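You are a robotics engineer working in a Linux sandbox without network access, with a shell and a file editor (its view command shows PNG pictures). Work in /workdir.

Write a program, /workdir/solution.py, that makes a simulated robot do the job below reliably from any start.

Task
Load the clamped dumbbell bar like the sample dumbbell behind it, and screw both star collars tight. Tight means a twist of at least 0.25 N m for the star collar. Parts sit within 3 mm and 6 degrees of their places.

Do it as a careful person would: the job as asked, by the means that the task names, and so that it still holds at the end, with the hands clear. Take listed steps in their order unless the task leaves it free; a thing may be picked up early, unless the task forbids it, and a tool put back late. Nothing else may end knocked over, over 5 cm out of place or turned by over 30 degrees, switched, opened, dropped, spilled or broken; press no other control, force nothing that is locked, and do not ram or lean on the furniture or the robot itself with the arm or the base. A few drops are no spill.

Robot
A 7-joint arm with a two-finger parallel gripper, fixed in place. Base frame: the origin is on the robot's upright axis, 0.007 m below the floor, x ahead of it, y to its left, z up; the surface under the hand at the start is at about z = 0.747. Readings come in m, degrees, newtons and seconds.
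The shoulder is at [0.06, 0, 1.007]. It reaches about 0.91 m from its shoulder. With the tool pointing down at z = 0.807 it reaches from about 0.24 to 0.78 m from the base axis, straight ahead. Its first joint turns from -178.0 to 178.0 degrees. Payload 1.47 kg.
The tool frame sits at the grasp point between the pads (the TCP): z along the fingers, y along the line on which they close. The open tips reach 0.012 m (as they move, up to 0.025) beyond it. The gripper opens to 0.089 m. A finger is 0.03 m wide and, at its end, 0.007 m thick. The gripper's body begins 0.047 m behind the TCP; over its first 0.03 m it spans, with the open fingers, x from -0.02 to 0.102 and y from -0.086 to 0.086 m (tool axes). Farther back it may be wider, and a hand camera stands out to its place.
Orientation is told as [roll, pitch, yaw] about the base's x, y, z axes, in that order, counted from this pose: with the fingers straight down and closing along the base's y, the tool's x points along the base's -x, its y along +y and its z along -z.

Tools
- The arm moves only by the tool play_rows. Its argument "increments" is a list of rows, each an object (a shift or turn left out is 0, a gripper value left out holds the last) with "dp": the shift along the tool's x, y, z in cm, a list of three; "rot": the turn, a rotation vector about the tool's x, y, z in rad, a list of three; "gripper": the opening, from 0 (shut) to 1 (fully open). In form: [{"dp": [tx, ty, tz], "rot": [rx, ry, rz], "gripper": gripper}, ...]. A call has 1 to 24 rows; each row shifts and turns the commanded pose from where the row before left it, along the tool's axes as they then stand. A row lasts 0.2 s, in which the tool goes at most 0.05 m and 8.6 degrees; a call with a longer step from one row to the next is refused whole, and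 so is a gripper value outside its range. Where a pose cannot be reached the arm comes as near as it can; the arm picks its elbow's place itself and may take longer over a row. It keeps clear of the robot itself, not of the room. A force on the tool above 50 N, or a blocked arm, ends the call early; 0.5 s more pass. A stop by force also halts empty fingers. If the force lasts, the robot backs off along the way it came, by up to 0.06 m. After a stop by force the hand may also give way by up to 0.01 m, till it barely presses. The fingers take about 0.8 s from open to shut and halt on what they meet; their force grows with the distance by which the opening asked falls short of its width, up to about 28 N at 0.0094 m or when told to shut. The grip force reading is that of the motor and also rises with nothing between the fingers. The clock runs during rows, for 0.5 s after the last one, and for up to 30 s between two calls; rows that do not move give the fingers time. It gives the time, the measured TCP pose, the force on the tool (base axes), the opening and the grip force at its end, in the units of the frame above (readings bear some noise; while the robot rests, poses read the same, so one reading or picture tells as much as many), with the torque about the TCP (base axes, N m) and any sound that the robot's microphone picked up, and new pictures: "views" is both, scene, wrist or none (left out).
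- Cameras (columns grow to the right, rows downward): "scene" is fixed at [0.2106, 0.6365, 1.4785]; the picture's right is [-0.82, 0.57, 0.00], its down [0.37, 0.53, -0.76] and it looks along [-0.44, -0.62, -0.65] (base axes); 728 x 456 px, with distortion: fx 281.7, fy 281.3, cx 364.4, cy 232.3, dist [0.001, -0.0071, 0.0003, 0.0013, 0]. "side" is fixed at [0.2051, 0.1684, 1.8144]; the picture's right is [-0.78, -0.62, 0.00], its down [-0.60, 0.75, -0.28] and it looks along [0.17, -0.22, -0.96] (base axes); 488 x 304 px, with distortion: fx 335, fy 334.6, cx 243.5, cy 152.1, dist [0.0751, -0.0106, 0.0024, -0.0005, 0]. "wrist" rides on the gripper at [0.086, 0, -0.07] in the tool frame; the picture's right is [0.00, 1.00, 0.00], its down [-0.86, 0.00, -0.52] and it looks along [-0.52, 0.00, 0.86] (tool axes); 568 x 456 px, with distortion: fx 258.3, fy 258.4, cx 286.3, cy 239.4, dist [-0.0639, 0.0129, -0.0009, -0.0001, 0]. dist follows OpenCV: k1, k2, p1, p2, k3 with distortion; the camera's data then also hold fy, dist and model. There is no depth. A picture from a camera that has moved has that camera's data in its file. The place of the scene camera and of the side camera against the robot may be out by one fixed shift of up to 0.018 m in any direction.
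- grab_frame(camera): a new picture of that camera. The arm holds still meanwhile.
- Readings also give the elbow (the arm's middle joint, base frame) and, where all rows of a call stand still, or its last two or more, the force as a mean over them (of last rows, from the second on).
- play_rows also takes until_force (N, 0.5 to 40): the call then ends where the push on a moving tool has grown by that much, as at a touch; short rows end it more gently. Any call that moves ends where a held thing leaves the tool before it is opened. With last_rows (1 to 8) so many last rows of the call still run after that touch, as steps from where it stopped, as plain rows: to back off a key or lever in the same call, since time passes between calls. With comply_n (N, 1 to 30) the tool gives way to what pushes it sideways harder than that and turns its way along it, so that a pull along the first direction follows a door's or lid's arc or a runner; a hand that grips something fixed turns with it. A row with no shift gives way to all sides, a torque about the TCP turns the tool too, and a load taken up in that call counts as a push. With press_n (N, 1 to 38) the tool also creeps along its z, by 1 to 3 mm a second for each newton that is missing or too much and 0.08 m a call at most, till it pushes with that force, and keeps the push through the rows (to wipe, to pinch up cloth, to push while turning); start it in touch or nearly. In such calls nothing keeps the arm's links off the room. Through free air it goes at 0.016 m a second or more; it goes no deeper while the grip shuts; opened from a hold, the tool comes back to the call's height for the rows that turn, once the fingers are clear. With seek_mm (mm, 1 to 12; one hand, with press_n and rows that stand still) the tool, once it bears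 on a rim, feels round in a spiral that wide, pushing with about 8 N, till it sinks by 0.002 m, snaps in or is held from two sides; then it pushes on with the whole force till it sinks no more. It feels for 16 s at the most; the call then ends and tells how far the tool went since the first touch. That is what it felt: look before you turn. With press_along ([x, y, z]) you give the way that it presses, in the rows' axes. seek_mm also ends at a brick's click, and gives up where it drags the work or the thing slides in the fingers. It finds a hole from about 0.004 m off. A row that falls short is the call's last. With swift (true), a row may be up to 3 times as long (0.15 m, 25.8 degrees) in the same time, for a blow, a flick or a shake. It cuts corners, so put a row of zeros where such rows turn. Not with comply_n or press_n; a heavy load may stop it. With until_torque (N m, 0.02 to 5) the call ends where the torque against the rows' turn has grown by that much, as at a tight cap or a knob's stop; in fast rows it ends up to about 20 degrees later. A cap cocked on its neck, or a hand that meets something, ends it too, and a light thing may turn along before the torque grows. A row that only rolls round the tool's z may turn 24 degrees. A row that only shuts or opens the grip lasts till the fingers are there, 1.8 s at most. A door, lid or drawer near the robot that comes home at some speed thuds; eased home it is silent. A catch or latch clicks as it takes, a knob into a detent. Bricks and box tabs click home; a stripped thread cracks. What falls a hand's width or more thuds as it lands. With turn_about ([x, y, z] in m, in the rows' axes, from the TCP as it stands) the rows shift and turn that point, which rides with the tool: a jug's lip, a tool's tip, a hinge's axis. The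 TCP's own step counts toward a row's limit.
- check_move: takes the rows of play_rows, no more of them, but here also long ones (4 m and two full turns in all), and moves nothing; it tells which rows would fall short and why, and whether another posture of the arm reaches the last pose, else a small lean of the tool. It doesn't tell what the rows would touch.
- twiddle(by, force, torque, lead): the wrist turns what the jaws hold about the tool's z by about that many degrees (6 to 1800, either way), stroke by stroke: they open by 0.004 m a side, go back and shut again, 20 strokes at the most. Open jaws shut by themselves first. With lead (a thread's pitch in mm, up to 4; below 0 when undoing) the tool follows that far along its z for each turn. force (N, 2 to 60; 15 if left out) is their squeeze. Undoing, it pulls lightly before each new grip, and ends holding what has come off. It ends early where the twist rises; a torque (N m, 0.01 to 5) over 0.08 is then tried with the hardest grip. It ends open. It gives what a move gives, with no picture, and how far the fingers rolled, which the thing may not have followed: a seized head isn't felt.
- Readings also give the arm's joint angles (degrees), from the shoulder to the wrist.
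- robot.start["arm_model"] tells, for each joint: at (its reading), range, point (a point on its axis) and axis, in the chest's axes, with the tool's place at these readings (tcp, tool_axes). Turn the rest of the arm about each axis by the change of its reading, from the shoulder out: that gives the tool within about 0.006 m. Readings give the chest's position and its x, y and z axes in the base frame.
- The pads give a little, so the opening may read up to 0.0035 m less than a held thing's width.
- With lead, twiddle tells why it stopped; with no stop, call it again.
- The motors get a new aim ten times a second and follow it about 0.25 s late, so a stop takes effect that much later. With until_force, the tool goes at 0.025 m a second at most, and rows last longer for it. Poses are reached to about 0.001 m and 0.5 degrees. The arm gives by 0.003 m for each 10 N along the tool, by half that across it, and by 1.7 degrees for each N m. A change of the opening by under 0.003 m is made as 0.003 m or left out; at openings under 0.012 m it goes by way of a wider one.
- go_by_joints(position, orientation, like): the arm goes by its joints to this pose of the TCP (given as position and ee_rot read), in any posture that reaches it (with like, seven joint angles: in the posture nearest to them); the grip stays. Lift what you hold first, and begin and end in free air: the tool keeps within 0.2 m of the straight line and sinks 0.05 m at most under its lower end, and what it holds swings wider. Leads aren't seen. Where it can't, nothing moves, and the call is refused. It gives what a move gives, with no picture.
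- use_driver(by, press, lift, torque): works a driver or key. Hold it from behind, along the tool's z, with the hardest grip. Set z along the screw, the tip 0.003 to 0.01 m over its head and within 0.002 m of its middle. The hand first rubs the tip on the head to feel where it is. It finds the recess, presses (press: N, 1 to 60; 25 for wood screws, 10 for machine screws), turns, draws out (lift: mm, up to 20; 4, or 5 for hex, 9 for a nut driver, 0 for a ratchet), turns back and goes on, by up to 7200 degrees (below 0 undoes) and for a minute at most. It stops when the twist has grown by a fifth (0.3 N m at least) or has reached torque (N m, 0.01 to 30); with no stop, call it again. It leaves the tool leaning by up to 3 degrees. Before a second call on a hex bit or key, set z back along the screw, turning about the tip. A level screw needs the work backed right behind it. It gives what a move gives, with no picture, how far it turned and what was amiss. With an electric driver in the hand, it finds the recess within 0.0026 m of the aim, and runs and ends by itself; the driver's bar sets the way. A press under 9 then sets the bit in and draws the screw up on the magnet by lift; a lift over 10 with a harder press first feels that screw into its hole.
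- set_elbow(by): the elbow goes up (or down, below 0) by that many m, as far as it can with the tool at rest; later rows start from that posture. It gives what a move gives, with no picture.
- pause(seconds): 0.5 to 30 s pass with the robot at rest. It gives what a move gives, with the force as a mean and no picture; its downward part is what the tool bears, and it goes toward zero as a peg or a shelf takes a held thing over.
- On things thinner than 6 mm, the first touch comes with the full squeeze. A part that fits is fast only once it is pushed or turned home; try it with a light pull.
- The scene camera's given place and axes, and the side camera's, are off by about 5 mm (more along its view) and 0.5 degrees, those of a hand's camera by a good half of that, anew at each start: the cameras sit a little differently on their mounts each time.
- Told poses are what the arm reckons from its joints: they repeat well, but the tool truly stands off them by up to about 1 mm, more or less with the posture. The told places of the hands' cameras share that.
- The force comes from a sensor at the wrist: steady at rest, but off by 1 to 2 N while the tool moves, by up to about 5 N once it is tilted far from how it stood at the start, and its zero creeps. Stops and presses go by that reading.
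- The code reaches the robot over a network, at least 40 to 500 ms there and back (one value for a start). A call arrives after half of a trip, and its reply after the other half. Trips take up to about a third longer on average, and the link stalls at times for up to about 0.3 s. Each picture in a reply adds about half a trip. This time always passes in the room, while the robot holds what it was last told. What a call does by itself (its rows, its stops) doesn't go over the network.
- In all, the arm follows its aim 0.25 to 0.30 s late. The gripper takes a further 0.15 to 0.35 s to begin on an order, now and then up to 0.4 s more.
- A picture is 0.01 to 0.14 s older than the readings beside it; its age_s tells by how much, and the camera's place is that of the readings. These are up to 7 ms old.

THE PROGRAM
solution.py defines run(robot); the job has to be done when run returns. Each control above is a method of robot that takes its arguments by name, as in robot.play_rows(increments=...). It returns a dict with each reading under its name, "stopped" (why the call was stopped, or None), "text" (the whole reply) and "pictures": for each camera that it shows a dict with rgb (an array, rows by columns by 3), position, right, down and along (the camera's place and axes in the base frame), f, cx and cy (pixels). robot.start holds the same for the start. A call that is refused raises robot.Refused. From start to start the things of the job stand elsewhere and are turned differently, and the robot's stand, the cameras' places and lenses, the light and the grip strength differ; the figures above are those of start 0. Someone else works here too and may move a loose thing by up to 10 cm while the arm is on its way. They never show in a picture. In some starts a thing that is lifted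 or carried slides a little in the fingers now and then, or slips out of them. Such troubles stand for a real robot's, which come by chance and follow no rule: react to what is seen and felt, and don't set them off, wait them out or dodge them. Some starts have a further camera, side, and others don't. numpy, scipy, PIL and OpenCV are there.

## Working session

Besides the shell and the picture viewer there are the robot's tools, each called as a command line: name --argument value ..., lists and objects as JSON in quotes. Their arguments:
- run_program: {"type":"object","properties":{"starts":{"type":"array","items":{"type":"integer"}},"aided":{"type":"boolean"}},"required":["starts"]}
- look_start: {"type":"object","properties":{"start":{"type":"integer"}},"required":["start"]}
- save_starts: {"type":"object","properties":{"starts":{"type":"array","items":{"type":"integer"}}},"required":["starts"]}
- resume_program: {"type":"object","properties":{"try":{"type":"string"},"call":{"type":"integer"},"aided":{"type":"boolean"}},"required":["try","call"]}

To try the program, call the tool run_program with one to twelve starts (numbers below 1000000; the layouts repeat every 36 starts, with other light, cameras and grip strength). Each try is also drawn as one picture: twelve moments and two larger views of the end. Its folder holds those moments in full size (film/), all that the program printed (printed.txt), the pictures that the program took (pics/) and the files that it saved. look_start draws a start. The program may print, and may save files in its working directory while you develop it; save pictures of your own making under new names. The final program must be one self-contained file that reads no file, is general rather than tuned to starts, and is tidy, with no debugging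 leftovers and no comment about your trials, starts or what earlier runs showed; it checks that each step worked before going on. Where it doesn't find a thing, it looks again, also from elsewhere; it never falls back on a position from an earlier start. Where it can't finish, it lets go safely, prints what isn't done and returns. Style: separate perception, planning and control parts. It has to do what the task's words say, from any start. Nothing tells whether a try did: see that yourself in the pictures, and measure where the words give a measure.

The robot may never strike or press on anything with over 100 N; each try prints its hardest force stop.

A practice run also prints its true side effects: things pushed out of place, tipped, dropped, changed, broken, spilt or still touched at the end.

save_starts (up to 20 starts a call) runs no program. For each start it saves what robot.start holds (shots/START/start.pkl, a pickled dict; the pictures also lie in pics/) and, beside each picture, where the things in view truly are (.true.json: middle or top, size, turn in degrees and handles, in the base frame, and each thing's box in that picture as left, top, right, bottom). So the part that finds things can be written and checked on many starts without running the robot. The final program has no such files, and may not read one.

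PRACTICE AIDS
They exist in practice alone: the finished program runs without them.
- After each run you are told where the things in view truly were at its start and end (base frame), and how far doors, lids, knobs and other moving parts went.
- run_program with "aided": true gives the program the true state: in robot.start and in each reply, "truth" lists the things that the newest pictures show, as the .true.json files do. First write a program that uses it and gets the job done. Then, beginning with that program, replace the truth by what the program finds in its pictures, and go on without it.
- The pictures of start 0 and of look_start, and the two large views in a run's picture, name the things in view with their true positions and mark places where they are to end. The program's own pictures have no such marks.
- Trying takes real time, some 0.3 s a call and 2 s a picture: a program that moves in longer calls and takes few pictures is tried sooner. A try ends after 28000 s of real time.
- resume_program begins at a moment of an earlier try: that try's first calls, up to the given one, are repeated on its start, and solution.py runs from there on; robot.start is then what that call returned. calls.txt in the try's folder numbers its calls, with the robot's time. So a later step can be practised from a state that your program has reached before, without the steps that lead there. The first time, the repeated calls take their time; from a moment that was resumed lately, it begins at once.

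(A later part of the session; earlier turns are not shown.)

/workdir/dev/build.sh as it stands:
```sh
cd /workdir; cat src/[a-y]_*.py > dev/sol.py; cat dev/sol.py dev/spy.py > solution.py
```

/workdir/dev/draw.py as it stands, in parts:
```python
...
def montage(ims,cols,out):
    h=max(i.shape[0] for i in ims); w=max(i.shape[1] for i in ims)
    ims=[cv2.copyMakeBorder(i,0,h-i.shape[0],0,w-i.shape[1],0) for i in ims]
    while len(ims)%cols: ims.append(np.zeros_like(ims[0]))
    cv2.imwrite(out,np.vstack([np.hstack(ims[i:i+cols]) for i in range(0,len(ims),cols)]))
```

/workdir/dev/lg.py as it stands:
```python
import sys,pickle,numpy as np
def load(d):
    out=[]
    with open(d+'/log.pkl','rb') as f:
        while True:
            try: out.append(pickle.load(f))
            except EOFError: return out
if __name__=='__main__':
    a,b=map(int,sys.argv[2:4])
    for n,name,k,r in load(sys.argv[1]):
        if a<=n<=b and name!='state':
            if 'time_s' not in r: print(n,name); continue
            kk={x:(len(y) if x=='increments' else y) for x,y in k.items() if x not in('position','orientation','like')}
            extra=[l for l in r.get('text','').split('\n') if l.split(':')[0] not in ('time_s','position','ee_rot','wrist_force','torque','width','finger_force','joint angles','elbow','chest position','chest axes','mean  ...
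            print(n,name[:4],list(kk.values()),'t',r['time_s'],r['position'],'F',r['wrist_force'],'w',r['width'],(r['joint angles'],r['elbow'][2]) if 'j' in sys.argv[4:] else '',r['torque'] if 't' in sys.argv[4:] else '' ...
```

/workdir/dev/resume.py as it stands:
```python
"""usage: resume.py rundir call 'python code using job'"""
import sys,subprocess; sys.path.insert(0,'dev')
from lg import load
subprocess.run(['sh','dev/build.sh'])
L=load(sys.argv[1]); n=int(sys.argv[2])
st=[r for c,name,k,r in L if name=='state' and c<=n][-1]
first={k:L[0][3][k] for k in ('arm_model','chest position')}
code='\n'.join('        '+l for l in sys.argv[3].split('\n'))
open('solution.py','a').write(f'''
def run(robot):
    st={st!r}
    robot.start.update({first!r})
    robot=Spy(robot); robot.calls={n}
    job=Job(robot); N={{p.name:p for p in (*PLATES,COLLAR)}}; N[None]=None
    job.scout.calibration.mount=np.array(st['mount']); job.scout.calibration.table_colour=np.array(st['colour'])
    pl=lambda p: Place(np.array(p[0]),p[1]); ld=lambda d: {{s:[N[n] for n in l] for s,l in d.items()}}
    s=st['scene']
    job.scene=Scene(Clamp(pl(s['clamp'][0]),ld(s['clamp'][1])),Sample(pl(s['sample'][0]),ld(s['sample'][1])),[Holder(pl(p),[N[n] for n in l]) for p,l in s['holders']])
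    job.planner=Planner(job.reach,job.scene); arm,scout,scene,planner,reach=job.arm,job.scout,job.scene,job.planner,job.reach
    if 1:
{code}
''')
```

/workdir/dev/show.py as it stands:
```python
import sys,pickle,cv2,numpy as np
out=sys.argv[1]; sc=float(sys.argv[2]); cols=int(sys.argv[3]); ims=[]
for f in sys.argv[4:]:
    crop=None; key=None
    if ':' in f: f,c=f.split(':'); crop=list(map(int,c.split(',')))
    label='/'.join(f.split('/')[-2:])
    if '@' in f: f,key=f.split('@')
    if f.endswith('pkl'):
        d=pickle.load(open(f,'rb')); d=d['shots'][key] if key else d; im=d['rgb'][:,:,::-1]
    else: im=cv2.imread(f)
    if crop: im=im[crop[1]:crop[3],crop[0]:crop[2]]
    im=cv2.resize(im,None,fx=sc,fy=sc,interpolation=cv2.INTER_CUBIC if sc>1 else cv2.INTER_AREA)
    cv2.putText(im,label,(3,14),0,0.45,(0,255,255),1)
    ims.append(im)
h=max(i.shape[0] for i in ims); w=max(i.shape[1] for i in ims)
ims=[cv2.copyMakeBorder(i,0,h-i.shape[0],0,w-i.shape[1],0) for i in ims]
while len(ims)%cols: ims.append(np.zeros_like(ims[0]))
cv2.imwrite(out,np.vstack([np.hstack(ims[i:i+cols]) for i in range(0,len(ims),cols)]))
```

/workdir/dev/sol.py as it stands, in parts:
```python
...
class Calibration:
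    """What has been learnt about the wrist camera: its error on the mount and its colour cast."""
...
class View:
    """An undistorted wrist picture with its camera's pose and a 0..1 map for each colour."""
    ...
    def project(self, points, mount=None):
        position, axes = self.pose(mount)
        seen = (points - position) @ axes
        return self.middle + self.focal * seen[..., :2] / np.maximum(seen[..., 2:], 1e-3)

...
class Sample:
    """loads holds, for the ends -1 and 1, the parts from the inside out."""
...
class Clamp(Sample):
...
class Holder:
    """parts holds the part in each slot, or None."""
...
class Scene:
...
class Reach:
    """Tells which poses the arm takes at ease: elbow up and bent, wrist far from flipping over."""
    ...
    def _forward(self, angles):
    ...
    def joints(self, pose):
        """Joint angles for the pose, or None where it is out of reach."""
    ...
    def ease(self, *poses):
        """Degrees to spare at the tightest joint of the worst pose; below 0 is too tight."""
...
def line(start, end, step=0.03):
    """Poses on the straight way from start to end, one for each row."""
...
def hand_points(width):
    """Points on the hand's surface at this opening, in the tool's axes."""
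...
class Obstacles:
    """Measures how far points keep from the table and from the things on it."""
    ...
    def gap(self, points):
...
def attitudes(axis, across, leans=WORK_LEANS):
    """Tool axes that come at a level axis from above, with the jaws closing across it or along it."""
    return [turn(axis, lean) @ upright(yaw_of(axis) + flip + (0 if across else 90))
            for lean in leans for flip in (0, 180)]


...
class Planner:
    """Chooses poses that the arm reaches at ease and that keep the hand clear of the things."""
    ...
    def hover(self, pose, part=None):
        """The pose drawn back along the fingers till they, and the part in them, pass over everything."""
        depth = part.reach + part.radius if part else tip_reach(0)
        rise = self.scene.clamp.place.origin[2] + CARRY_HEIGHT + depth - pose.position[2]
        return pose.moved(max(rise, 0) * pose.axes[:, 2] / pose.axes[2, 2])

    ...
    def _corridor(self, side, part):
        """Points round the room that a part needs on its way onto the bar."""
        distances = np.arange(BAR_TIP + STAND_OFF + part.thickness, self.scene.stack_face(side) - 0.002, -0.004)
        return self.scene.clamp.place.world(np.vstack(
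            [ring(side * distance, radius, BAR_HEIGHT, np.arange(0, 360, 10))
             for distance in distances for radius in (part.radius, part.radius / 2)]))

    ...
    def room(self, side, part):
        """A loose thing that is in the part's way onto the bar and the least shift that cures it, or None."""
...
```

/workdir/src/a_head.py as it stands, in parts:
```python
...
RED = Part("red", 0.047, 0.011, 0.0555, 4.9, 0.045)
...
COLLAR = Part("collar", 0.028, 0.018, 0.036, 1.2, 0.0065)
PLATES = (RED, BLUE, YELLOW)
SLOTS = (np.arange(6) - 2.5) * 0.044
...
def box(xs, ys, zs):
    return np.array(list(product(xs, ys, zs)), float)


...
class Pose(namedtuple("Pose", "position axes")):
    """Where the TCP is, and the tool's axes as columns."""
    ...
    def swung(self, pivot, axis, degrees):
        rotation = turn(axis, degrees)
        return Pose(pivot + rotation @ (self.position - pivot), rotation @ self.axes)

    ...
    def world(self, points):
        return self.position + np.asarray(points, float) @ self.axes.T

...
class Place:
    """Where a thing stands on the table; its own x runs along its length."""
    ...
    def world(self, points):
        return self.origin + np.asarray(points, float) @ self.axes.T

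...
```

```bash
cd /workdir; python dev/lg.py runs/012_start23 276 281 j; echo; python dev/lg.py runs/012_start44 135 139 j; echo;  python dev/lg.py runs/012_start53 26 45 j; python dev/show.py tmp/a.png 1 3 runs/012_start53/v02[6-9].pkl runs/012_start53/v03*.pkl; ls runs/012_start53/ runs/012_start53/film
```

```text
276 play [5, 6] t 696.5 [0.4396, 0.1575, 0.7833] F [0.0, -0.3, 0.5] w 0.0637 ([139.8, -19.2, -119.4, 139.8, -31.2, 34.5, -97.5], 1.2752)  
277 play [2] t 698.6 [0.4394, 0.1579, 0.7836] F [-0.1, 0.0, 0.6] w 0.0499 ([139.3, -19.3, -119.0, 139.9, -30.9, 34.3, -97.9], 1.275)  
278 play [6] t 700.7 [0.4392, 0.1575, 0.813] F [-0.1, -0.2, -1.1] w 0.0499 ([131.2, -13.3, -109.6, 140.0, -21.1, 37.2, -104.9], 1.288)  
279 play [8] t 703.1 [0.4385, 0.1576, 0.9357] F [0.0, -0.2, -1.1] w 0.0499 ([135.7, 21.2, -117.6, 131.6, 21.7, 60.3, -137.8], 1.289)  
280 play [24] t 708.6 [0.43, 0.4442, 0.9353] F [-0.3, -0.3, -0.8] w 0.0499 ([55.1, 68.5, -55.0, 20.5, 55.1, 127.0, 53.1], 1.0859)  ['out of reach, approached as far as the arm can: row 22 (row 22: the arm is stretched; short by 0.004 m and 2.0 degrees)']
281 play [4] t 710.2 [0.4299, 0.4441, 0.9355] F [-0.1, -0.2, -0.9] w 0.0499 ([55.2, 68.4, -54.9, 20.7, 54.8, 127.0, 52.9], 1.0871)  

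135 play [5, 6] t 325.1 [0.4103, -0.0263, 0.7761] F [-0.1, 0.0, -0.4] w 0.0635 ([129.9, -1.5, -134.6, 153.6, -2.8, 25.3, -99.9], 1.2989)  
136 play [2] t 327.2 [0.4104, -0.0264, 0.7763] F [0.0, -0.2, -0.3] w 0.05 ([129.9, -1.5, -134.6, 153.6, -2.8, 25.3, -99.9], 1.2989)  
137 play [6] t 329.2 [0.4106, -0.0263, 0.8059] F [-0.2, -0.1, -1.8] w 0.05 ([137.5, 5.8, -140.8, 152.8, 6.7, 31.7, -106.8], 1.3031)  
138 play [8] t 331.6 [0.4104, -0.0263, 0.9282] F [-0.1, 0.1, -1.8] w 0.05 ([140.1, 24.6, -146.5, 143.7, 15.5, 58.1, -114.9], 1.2921)  
139 play [24] t 337.7 [0.5466, 0.2979, 0.9293] F [0.1, 0.1, -1.9] w 0.05 ([33.4, 69.6, -49.6, 18.7, 54.3, 128.8, 73.6], 1.077)  ['out of reach, approached as far as the arm can: row 22 (row 22: the arm is stretched; short by 0.011 m and 4.0 degrees)']

26 play [20] t 61.6 [0.1491, 0.6331, 0.9226] F [0.0, -0.1, 0.1] w 0.064 ([109.0, 47.6, -41.6, 64.6, 20.3, 80.4, 105.6], 1.1748)  
27 grab_frame
28 play [24, 6] t 68.2 [0.1661, 0.622, 0.8065] F [-0.2, 0.0, 0.2] w 0.064 ([108.5, 51.5, -37.4, 77.5, 21.6, 63.9, 104.4], 1.1571)  
29 play [5, 6] t 70.2 [0.1698, 0.6197, 0.7817] F [0.0, -0.2, 0.1] w 0.064 ([107.8, 53.2, -36.4, 78.6, 22.3, 61.0, 104.0], 1.1489)  
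30 play [1] t 72.3 [0.1697, 0.6203, 0.7822] F [0.1, -0.1, 0.0] w 0.05 ([107.8, 53.2, -36.4, 78.6, 22.3, 61.0, 104.0], 1.1489)  
31 play [23, 25] t 78.0 [0.1603, 0.6047, 0.7844] F [5.2, 9.4, -0.4] w 0.05 ([109.7, 48.3, -34.9, 86.2, 19.4, 56.4, 105.7], 1.1699)  
32 play [3] t 79.6 [0.1603, 0.6046, 0.7844] F [4.8, 8.7, 0.3] w 0.05 ([109.7, 48.4, -34.9, 86.2, 19.4, 56.5, 105.7], 1.1699)  
33 play [1] t 81.8 [0.1603, 0.6046, 0.7844] F [0.0, -0.2, -0.1] w 0.0645 ([109.6, 48.4, -34.8, 86.1, 19.3, 56.5, 105.7], 1.1692)  
34 play [8] t 84.5 [0.1373, 0.6141, 0.9203] F [-0.2, -0.2, 0.0] w 0.0645 ([108.0, 40.1, -33.3, 73.7, 12.0, 75.7, 110.2], 1.203)  
35 grab_frame
36 play [1] t 86.9 [0.1372, 0.6141, 0.9202] F [-0.2, -0.3, 0.1] w 0.0705 ([108.0, 40.1, -33.3, 73.7, 12.0, 75.6, 110.2], 1.203)  
37 play [4] t 88.7 [0.1372, 0.6141, 0.9202] F [-0.1, -0.4, 0.0] w 0.0705 ([108.0, 40.1, -33.3, 73.7, 12.0, 75.6, 110.2], 1.203)  
38 play [1] t 90.3 [0.1372, 0.6141, 0.9202] F [-0.1, -0.2, 0.1] w 0.0888 ([108.0, 40.1, -33.3, 73.7, 12.0, 75.6, 110.2], 1.203)  
39 play [11] t 93.5 [0.3431, 0.5148, 1.029] F [-0.2, -0.1, 0.3] w 0.0888 ([107.3, 25.1, -44.9, 87.1, -12.8, 70.8, 86.7], 1.2569)  
40 grab_frame
41 play [13] t 98.0 [0.3737, 0.42, 1.049] F [-0.3, 0.0, -0.1] w 0.0888 ([104.9, -17.4, -48.1, 126.5, -22.8, 36.8, 16.3], 1.2971)  
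42 grab_frame
43 play [13] t 102.3 [0.4758, 0.42, 1.0292] F [-0.2, -0.3, 0.0] w 0.0888 ([163.4, -41.1, -106.5, 86.1, -11.0, 70.9, -71.6], 1.2181)  
44 grab_frame
45 play [14] t 106.1 [0.3593, 0.5124, 0.996] F [-0.4, -0.2, -0.2] w 0.0888 ([175.4, -53.5, -91.2, 92.4, -45.1, 72.6, -9.4], 1.18)  ['out of reach, approached as far as the arm can: row 6 (row 6: joint 1 at its end (1 is at the shoulder); short by 0.022 m and 4.0 degrees)']
runs/012_start53/:
calls.txt
film
film.png
log.pkl
pics
printed.txt
solution.py
v004.pkl
v007.pkl
v009.pkl
v011.pkl
v013.pkl
v015.pkl
v017.pkl
v019.pkl
v021.pkl
v023.pkl
v025.pkl
v027.pkl
v035.pkl
v040.pkl
v042.pkl
v044.pkl

runs/012_start53/film:
00_0s.png
01_6s.png
02_17s.png
03_25s.png
04_39s.png
05_47s.png
06_62s.png
07_68s.png
08_84s.png
09_90s.png
10_106s.png
11_106s.png
```

View /workdir/tmp/a.png

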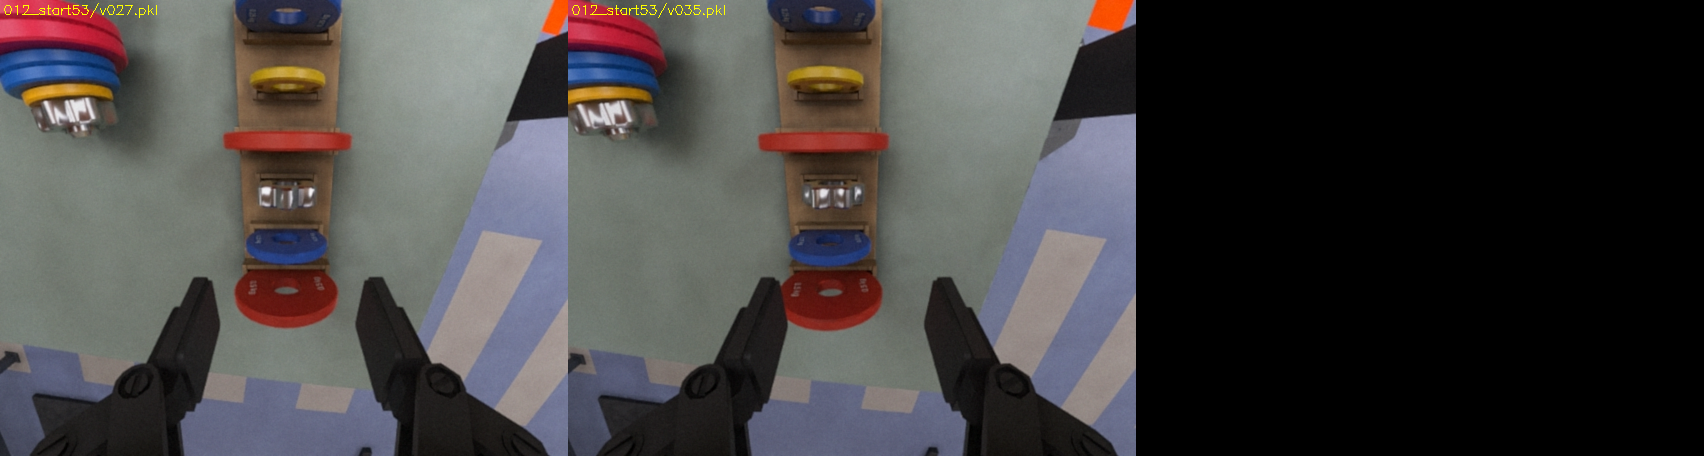

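```bash
cd /workdir && python dev/resume.py runs/012_start53 30 "
def rep(tag):
    T=arm.robot.grab_frame(camera='wrist')['truth']; T=T['things'] if isinstance(T,dict) else T
    print(tag,arm.pose.position,arm.force,arm.torque,arm.width,[(t['name'][:4],t['centre']) for t in T if t['centre'][0]<0.23 and t['name'][:4] in ('slot','star','red ')])
rep('start')
d=unit([-0.0119,-0.0185,0])
for k in range(6):
    arm.feel(arm.aim.moved(0.006*d),30,0.001); arm.play(REST); rep(k)
job.let_go(0.064); rep('end')
"; python - <<'E'
import sys; sys.path.insert(0,'dev')
from lg import load; from sol import *
L=load('runs/012_start23'); reach=Reach(L[0][3])
for n,name,k,r in L:
    if name=='play_rows' and r['position'][2]>0.9 and len(k['increments'])>11 and n<200:
        j=np.array(r['joint angles']); p,_=reach._forward(np.radians(j)); g=reach.joints(p)
        P=np.array([reach._forward(np.radians(j+(g-j)*s))[0].position for s in np.linspace(0,1,11)])-p.position
        print(n,j[:3],np.round(1000*np.abs(P).max(0)),round(1000*P[:,2].min()),end=' | ')
E
```

```text
8 [ 42.6  13.2 -27. ] [0. 0. 3.] -3 | 12 [ 66.6  -7.  -24. ] [1. 1. 2.] 0 | 14 [ 62.4   9.2 -23. ] [0. 0. 2.] -2 | 18 [ 37.6  10.4 -16.6] [0. 0. 1.] -1 | 24 [ 75.2 -12.5   0.1] [0. 0. 0.] 0 | 26 [ 58.6 -27.2 -40.6] [ 0.  2. 12.] 0 | 28 [105.3  -0.8 -36.6] [0. 0. 0.] 0 | 36 [ 84.1  19.3 -65.7] [ 2.  4. 27.] -27 | 45 [ 73.   16.3 -48.3] [ 2.  2. 12.] -12 | 51 [ 87.8 -10.7 -56.2] [ 2.  0. 11.] 0 | 52 [ 74.1 -17.1 -42.7] [1. 1. 9.] 0 | 59 [ 75.5  16.3 -56.8] [ 1.  2. 17.] -17 | 68 [ 66.1  15.5 -42.1] [2. 1. 9.] -9 | 74 [ 90.6  -7.9 -32. ] [0. 0. 2.] 0 | 81 [ 69.2  14.3 -48.8] [ 1.  1. 11.] -11 | 89 [ 57.6  14.2 -33.5] [1. 1. 5.] -5 | 95 [ 63.1 -17.7 -26.4] [1. 1. 3.] 0 | 110 [ 48.4  13.4 -24.6] [1. 0. 3.] -3 | 116 [68.4 -4.3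 -5. ] [0. 0. 0.] 0 | 123 [ 48.   11.2 -24.6] [0. 0. 2.] -2 | 131 [ 39.   13.2 -15.4] [0. 0. 1.] -1 | 137 [75.8  3.4 -1.7] [0. 0. 0.] 0 | 146 [ 60.1  -6.5 -38.5] [0. 0. 3.] 0 | 158 [ 82.   10.5 -67.7] [ 4.  1. 16.] -16 | 159 [100.   13.1 -89.5] [ 9.  3. 35.] -35 | 166 [ 95.   18.9 -43.1] [ 0.  2. 11.] -11 | 175 [106.3  26.1 -59.2] [ 2.  9. 29.] -29 | 181 [ 97.   13.9 -27.2] [0. 1. 3.] -3 | 182 [ 93.5  12.1 -12.7] [0. 0. 1.] -1 | 189 [ 93.7  17.7 -39.7] [0. 1. 9.] -9 | 198 [105.1  25.8 -56.9] [ 2.  8. 26.] -26 | 
```

resume_program --try "012_start53" --call 30 --aided true

```text
start 53: the program ran to its end; ended at 107 s after 22 calls; force stops 0; side effects: none; picture: runs/013_start53/film.png
truly, at the start (base frame, m): red weight plate middle [0.209, 0.595, 0.791], turned 57.0 degrees; red weight plate middle [0.098, 0.667, 0.791], turned 57.0 degrees; blue weight plate middle [0.282, 0.547, 0.78], turned 57.0 degrees; blue weight plate middle [0.135, 0.643, 0.78], turned 57.0 degrees; yellow weight plate middle [0.246, 0.571, 0.772], turned 57.0 degrees; red weight plate middle [0.563, 0.346, 0.791], turned 40.0 degrees; red weight plate middle [0.648, 0.245, 0.791], turned 40.0 degrees; blue weight plate middle [0.535, 0.38, 0.78], turned 40.0 degrees; blue weight plate middle [0.62, 0.279, 0.78], turned 40.0 degrees; yellow weight plate middle [0.676, 0.211, 0.772], turned 40.0 degrees; star collar middle [0.172, 0.619, 0.771], turned -32.0 degrees; star collar middle [0.591, 0.313, 0.771], turned -49.0 degrees; slotted plate holder middle [0.606, 0.296, 0.748], turned -50.0 degrees
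truly, at the end (base frame, m): red weight plate middle [0.206, 0.59, 0.792], turned 57.0 degrees; red weight plate middle [0.095, 0.662, 0.792], turned 57.0 degrees; blue weight plate middle [0.279, 0.542, 0.781], turned 57.0 degrees; blue weight plate middle [0.132, 0.637, 0.781], turned 57.0 degrees; yellow weight plate middle [0.242, 0.566, 0.773], turned 57.0 degrees; red weight plate middle [0.563, 0.346, 0.791], turned 40.0 degrees; red weight plate middle [0.648, 0.245, 0.791], turned 40.0 degrees; blue weight plate middle [0.535, 0.38, 0.78], turned 40.0 degrees; blue weight plate middle [0.62, 0.279, 0.78], turned 40.0 degrees; yellow weight plate middle [0.676, 0.211, 0.772], turned 40.0 degrees; star collar middle [0.175, 0.623, 0.772], turned -122.0 degrees; star collar middle [0.591, 0.313, 0.771], turned -49.0 degrees; slotted plate holder middle [0.186, 0.6, 0.748], turned -33.0 degrees; sample dumbbell middle [0.433, 0.671, 0.783], turned -24.0 degrees
start [0.1695 0.62   0.7825] [-0.09 -0.2   0.12] [0.03 0.01 0.  ] 0.05 [('red ', [0.209, 0.595, 0.791]), ('red ', [0.098, 0.667, 0.791]), ('star', [0.172, 0.619, 0.771]), ('slot', [0.19, 0.607, 0.748])]
0 [0.1666 0.6147 0.7821] [ 0.   -0.63  0.28] [ 0.01 -0.02  0.01] 0.05 [('red ', [0.209, 0.595, 0.791]), ('red ', [0.098, 0.667, 0.791]), ('star', [0.169, 0.613, 0.771]), ('slot', [0.19, 0.607, 0.748])]
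1 [0.1626 0.6097 0.7822] [0.12 0.01 0.04] [ 0.02 -0.03  0.  ] 0.05 [('red ', [0.209, 0.595, 0.791]), ('red ', [0.098, 0.667, 0.791]), ('star', [0.165, 0.608, 0.771]), ('slot', [0.19, 0.607, 0.748])]
2 [0.1609 0.6057 0.7833] [1.89 2.1  1.56] [ 0.05 -0.07  0.  ] 0.05 [('red ', [0.209, 0.595, 0.792]), ('red ', [0.098, 0.666, 0.792]), ('star', [0.163, 0.604, 0.773]), ('slot', [0.19, 0.607, 0.748])]
3 [0.1599 0.6035 0.7856] [5.88 9.72 0.25] [ 0.31 -0.22  0.08] 0.05 [('red ', [0.208, 0.594, 0.792]), ('red ', [0.098, 0.666, 0.792]), ('star', [0.162, 0.602, 0.775]), ('slot', [0.19, 0.606, 0.748])]
4 [0.1582 0.6005 0.7876] [ 7.72 12.46  1.24] [ 0.44 -0.32  0.17] 0.05 [('red ', [0.207, 0.593, 0.792]), ('red ', [0.097, 0.664, 0.792]), ('star', [0.16, 0.599, 0.777]), ('slot', [0.189, 0.604, 0.748])]
5 [0.1553 0.5956 0.7883] [ 7.83 12.68  2.21] [ 0.43 -0.35  0.17] 0.05 [('red ', [0.206, 0.59, 0.792]), ('red ', [0.095, 0.662, 0.792]), ('star', [0.157, 0.595, 0.778]), ('slot', [0.186, 0.6, 0.748])]
end [0.1289 0.6016 0.9206] [-0.27 -0.27  0.19] [ 0.05 -0.02  0.01] 0.0645 [('red ', [0.206, 0.59, 0.792]), ('red ', [0.095, 0.662, 0.792]), ('star', [0.175, 0.623, 0.772]), ('slot', [0.186, 0.6, 0.748])]
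```

```bash
cd /workdir && cat > dev/st.py <<'E'
import sys; sys.path.insert(0,'dev')
from lg import load; from sol import *
np.set_printoptions(suppress=True,linewidth=200,precision=3)
N={p.name:p for p in (*PLATES,COLLAR)}; N[None]=None
def state(run,n=10**6):
    L=load(run); st=[r for c,name,k,r in L if name=='state' and c<=n][-1]
    pl=lambda p: Place(np.array(p[0]),p[1]); ld=lambda d: {s:[N[n] for n in l] for s,l in d.items()}
    s=st['scene']
    sc=Scene(Clamp(pl(s['clamp'][0]),ld(s['clamp'][1])),Sample(pl(s['sample'][0]),ld(s['sample'][1])),[Holder(pl(p),[N[n] for n in l]) for p,l in s['holders']])
    return Reach(L[0][3]),sc,Calibration(np.array(st['mount']),np.array(st['colour']))
def view(run,n,cal):
    import pickle
    d=pickle.load(open('%s/v%03d.pkl'%(run,n),'rb')); v=View(d,d['width'],cal); v.tool=Pose(*d['tool']); return v
E
python - <<'E'
import sys; sys.path.insert(0,'dev')
from st import *
reach,sc,cal=state('runs/012_start42'); P=Planner(reach,sc); th=sc.sample; ob=Obstacles(sc.things)
print(Obstacles([th]).gap(P._corridor(-1,RED)), P.room(-1,RED)[1])
for off in (0,-0.025):
  m=th.place.world((off,0,RED.radius))
  for lean in (-36,-24,-12,0,12,24,36):
    for ax in attitudes(th.place.along,True,(lean,)):
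        o=[]
        for nod in (-24,-12,0,12,24):
            p=Pose(m-0.010*ax[:,2],ax).swung(m,ax[:,1],nod); h=P.hover(p)
            o.append('%4d %4d %5.1f'%(reach.ease(p),reach.ease(h),1000*ob.gap(np.vstack([s.world(hand_points(0.042)) for s in line(h,p,0.012)]))))
        print(off,lean,' | '.join(o))
E
```

```text
-0.006554377122165056 [0.02  0.002 0.   ]
0 -36  -90    7 -21.7 |   19   36 -21.7 |   12   17 -23.3 |   -3   -2 -21.4 |   -5   -4 -19.9
0 -36   -5   -4 -19.9 |   -3   -2 -21.4 |   12    9 -23.3 |    8    5 -21.7 |  -90    7 -21.7
0 -24  -90  -90  -9.3 |   -7   12  -8.6 |   18   32  -9.3 |   14   18  -8.7 |   10   14  -9.8
0 -24   10   14 -10.4 |   14   18 -11.5 |   18   32 -10.4 |   -6   12  -8.6 |  -90  -90  -9.3
0 -12  -90  -90  -7.0 |  -90  -90   4.9 |  -90  -90   3.6 |    5   21  -1.6 |   15   34  -6.3
0 -12   15   34  -7.0 |    5   22  -4.7 |  -90  -90   2.0 |  -90  -90   5.3 |  -90  -90   9.0
0 0  -90  -90  -7.0 |  -90  -90   4.8 |  -90  -90  13.2 |  -90  -90  12.5 |  -90  -90   9.9
0 0  -90  -90  -7.0 |  -90  -90   2.2 |  -90  -90  13.2 |  -90  -90  12.5 |  -90  -90  10.5
0 12  -90  -90  -7.0 |  -90  -90   4.9 |  -90  -90  13.1 |  -90  -90  12.5 |  -90  -90  10.5
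0 12  -90  -90  -7.0 |  -90  -90   4.9 |  -90  -90  13.1 |  -90  -90  12.5 |  -90  -90  10.5
0 24  -90  -90  -7.0 |  -90  -90   4.9 |  -90  -90  13.1 |  -90  -90  12.5 |  -90  -90  10.5
0 24  -90  -90  -7.0 |  -90  -90   4.9 |  -90  -90  13.1 |  -90  -90  12.5 |  -90  -90  10.5
0 36  -90  -90  -7.0 |  -90  -90   4.9 |  -90  -90  13.2 |  -90  -90  12.5 |  -90  -90  10.5
0 36  -90  -90  -7.0 |  -90  -90   4.9 |  -90  -90  13.2 |  -90  -90  12.5 |  -90  -90  10.5
-0.025 -36    7   19 -23.6 |   26   35 -21.5 |   10   14 -20.4 |   -6   -4 -17.9 |   -4   -3 -11.7
-0.025 -36   -4   -3 -11.7 |   -6   -4 -17.9 |   10   10 -20.4 |    6    4 -21.5 |    7    5 -23.6
-0.025 -24  -90  -90 -10.7 |    8   22 -11.0 |   24   30 -10.5 |   12   17 -10.2 |   10   15 -11.2
-0.025 -24   10   15 -11.2 |   12   17 -10.2 |   24   30 -12.0 |    9   22 -11.0 |  -90  -90 -10.7
-0.025 -12  -90  -90  -4.7 |  -90  -90   0.8 |  -10    4   3.4 |   13   26  -1.2 |   20   36  -8.3
-0.025 -12   20   36  -8.3 |   13   26  -6.4 |  -10    4  -0.3 |  -90  -90   3.1 |  -90  -90   3.0
-0.025 0  -90  -90  -4.7 |  -90  -90   0.7 |  -90  -90   6.6 |  -90  -90   6.6 |  -90  -90   3.3
-0.025 0  -90  -90   0.0 |  -90  -90   4.0 |  -90  -90   6.6 |  -90  -90   6.5 |  -90  -90   6.5
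-0.025 12  -90  -90  -4.7 |  -90  -90   0.8 |  -90  -90   6.6 |  -90  -90   6.6 |  -90  -90   3.5
-0.025 12  -90  -90   0.1 |  -90  -90   6.6 |  -90  -90   6.6 |  -90  -90   6.5 |  -90  -90   6.5
-0.025 24  -90  -90  -4.7 |  -90  -90   0.7 |  -90  -90   6.6 |  -90  -90   6.6 |  -90  -90   3.5
-0.025 24  -90  -90   0.0 |  -90  -90   6.6 |  -90  -90   6.6 |  -90  -90   6.5 |  -90  -90   6.5
-0.025 36  -90  -90  -4.7 |  -90  -90   0.7 |  -90  -90   6.6 |  -90  -90   6.6 |  -90  -90   3.5
-0.025 36  -90  -90   0.0 |  -90  -90   6.6 |  -90  -90   6.6 |  -90  -90   6.5 |  -90  -90   6.5
```

```bash
cd /workdir && ls runs/012_start23/ | tr '\n' ' '; python dev/show.py tmp/a.png 2.4 2 runs/012_start23/v297.pkl:120,90,450,290 runs/012_start23/v299.pkl:120,90,450,290 runs/012_start23/v273.pkl:120,0,450,300 runs/012_start23/v250.pkl:0,50,330,300
```

```text
calls.txt film film.png log.pkl pics printed.txt solution.py v004.pkl v007.pkl v009.pkl v011.pkl v013.pkl v015.pkl v017.pkl v019.pkl v021.pkl v023.pkl v025.pkl v027.pkl v030.pkl v040.pkl v053.pkl v063.pkl v075.pkl v084.pkl v096.pkl v105.pkl v117.pkl v126.pkl v139.pkl v160.pkl v170.pkl v183.pkl v193.pkl v205.pkl v215.pkl v228.pkl v238.pkl v250.pkl v260.pkl v273.pkl v291.pkl v293.pkl v295.pkl v297.pkl v299.pkl v301.pkl v319.pkl v321.pkl v323.pkl v325.pkl v327.pkl v329.pkl v347.pkl v349.pkl v351.pkl v353.pkl v355.pkl v357.pkl 
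```

View /workdir/tmp/a.png

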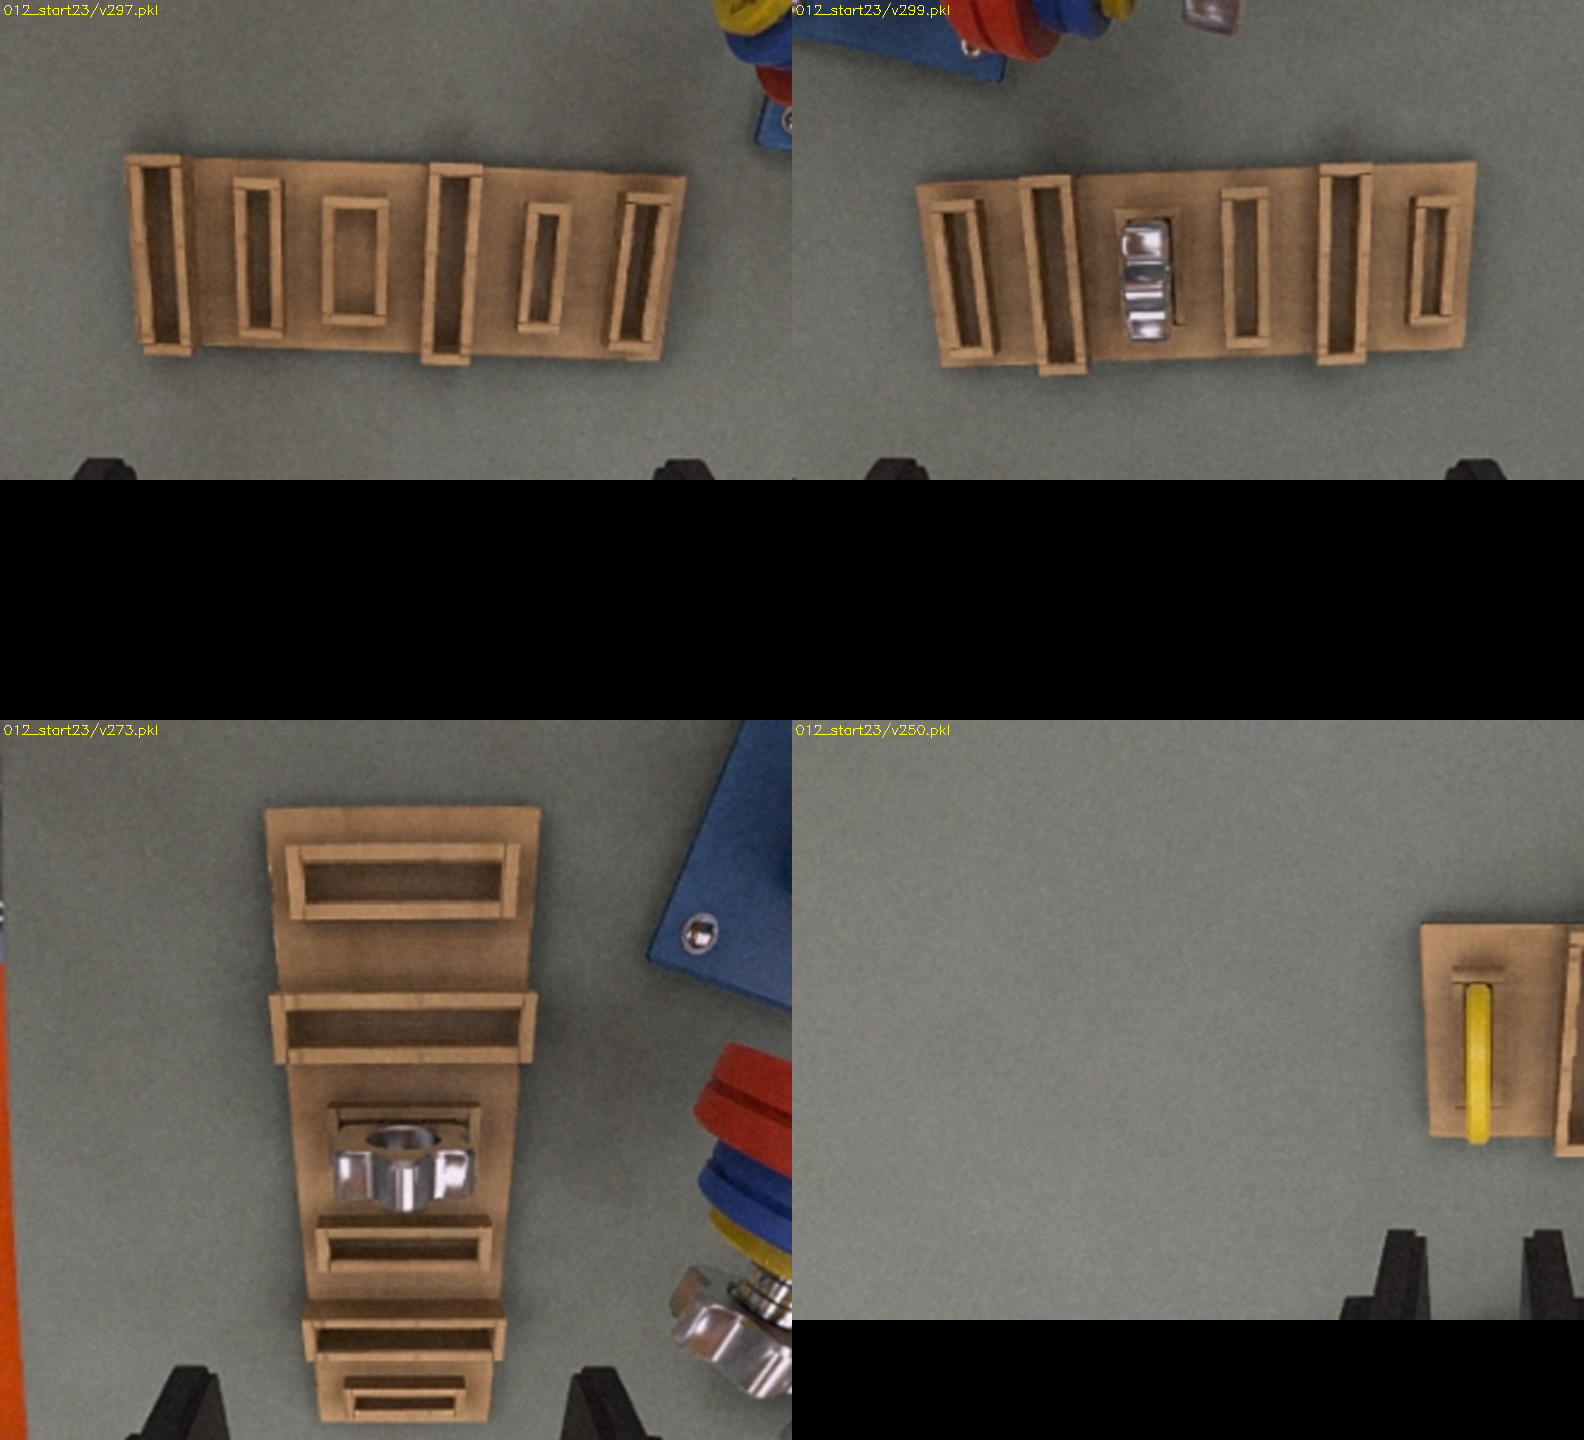

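```bash
cd /workdir && cat > dev/t8.py <<'E'
import sys; sys.path.insert(0,'dev')
from st import *; from draw import montage
run='runs/012_start23'; reach,sc,cal=state(run,30)
ims=[]
for n,hi in ((297,0),(293,0),(291,0),(295,0)):
    v=view(run,n,cal); h=[h for h in sc.holders if h.place.origin[0]<0.3][0]
    c=v.project(h.place.world([(0,0,0.01)]))[0].astype(int); S=6; W,H=70,50
    c=np.clip(c,[W,H],[568-W,456-H])
    im=cv2.resize(np.clip(v.rgb*1.3,0,255).astype(np.uint8)[c[1]-H:c[1]+H,c[0]-W:c[0]+W,::-1],None,fx=S,fy=S,interpolation=cv2.INTER_CUBIC)
    for x,p in zip(SLOTS,h.parts):
        top=0.008+float(sys.argv[1])*p.radius; hy=0.85*p.radius+0.0055; hx=p.thickness/2+0.006
        for z,col in ((top,(0,255,0)),(0.008,(255,0,0))):
            for q in v.project(h.place.world(box((x-hx,x+hx),(-hy,hy),(z,)))):
                cv2.circle(im,tuple(np.round((q-c+[W,H]+0.5)*S-0.5).astype(int)),3,col,-1)
    ims.append(im)
montage(ims,2,'tmp/a.png')
E
python dev/t8.py 0.4
```

```text
(no output)
```

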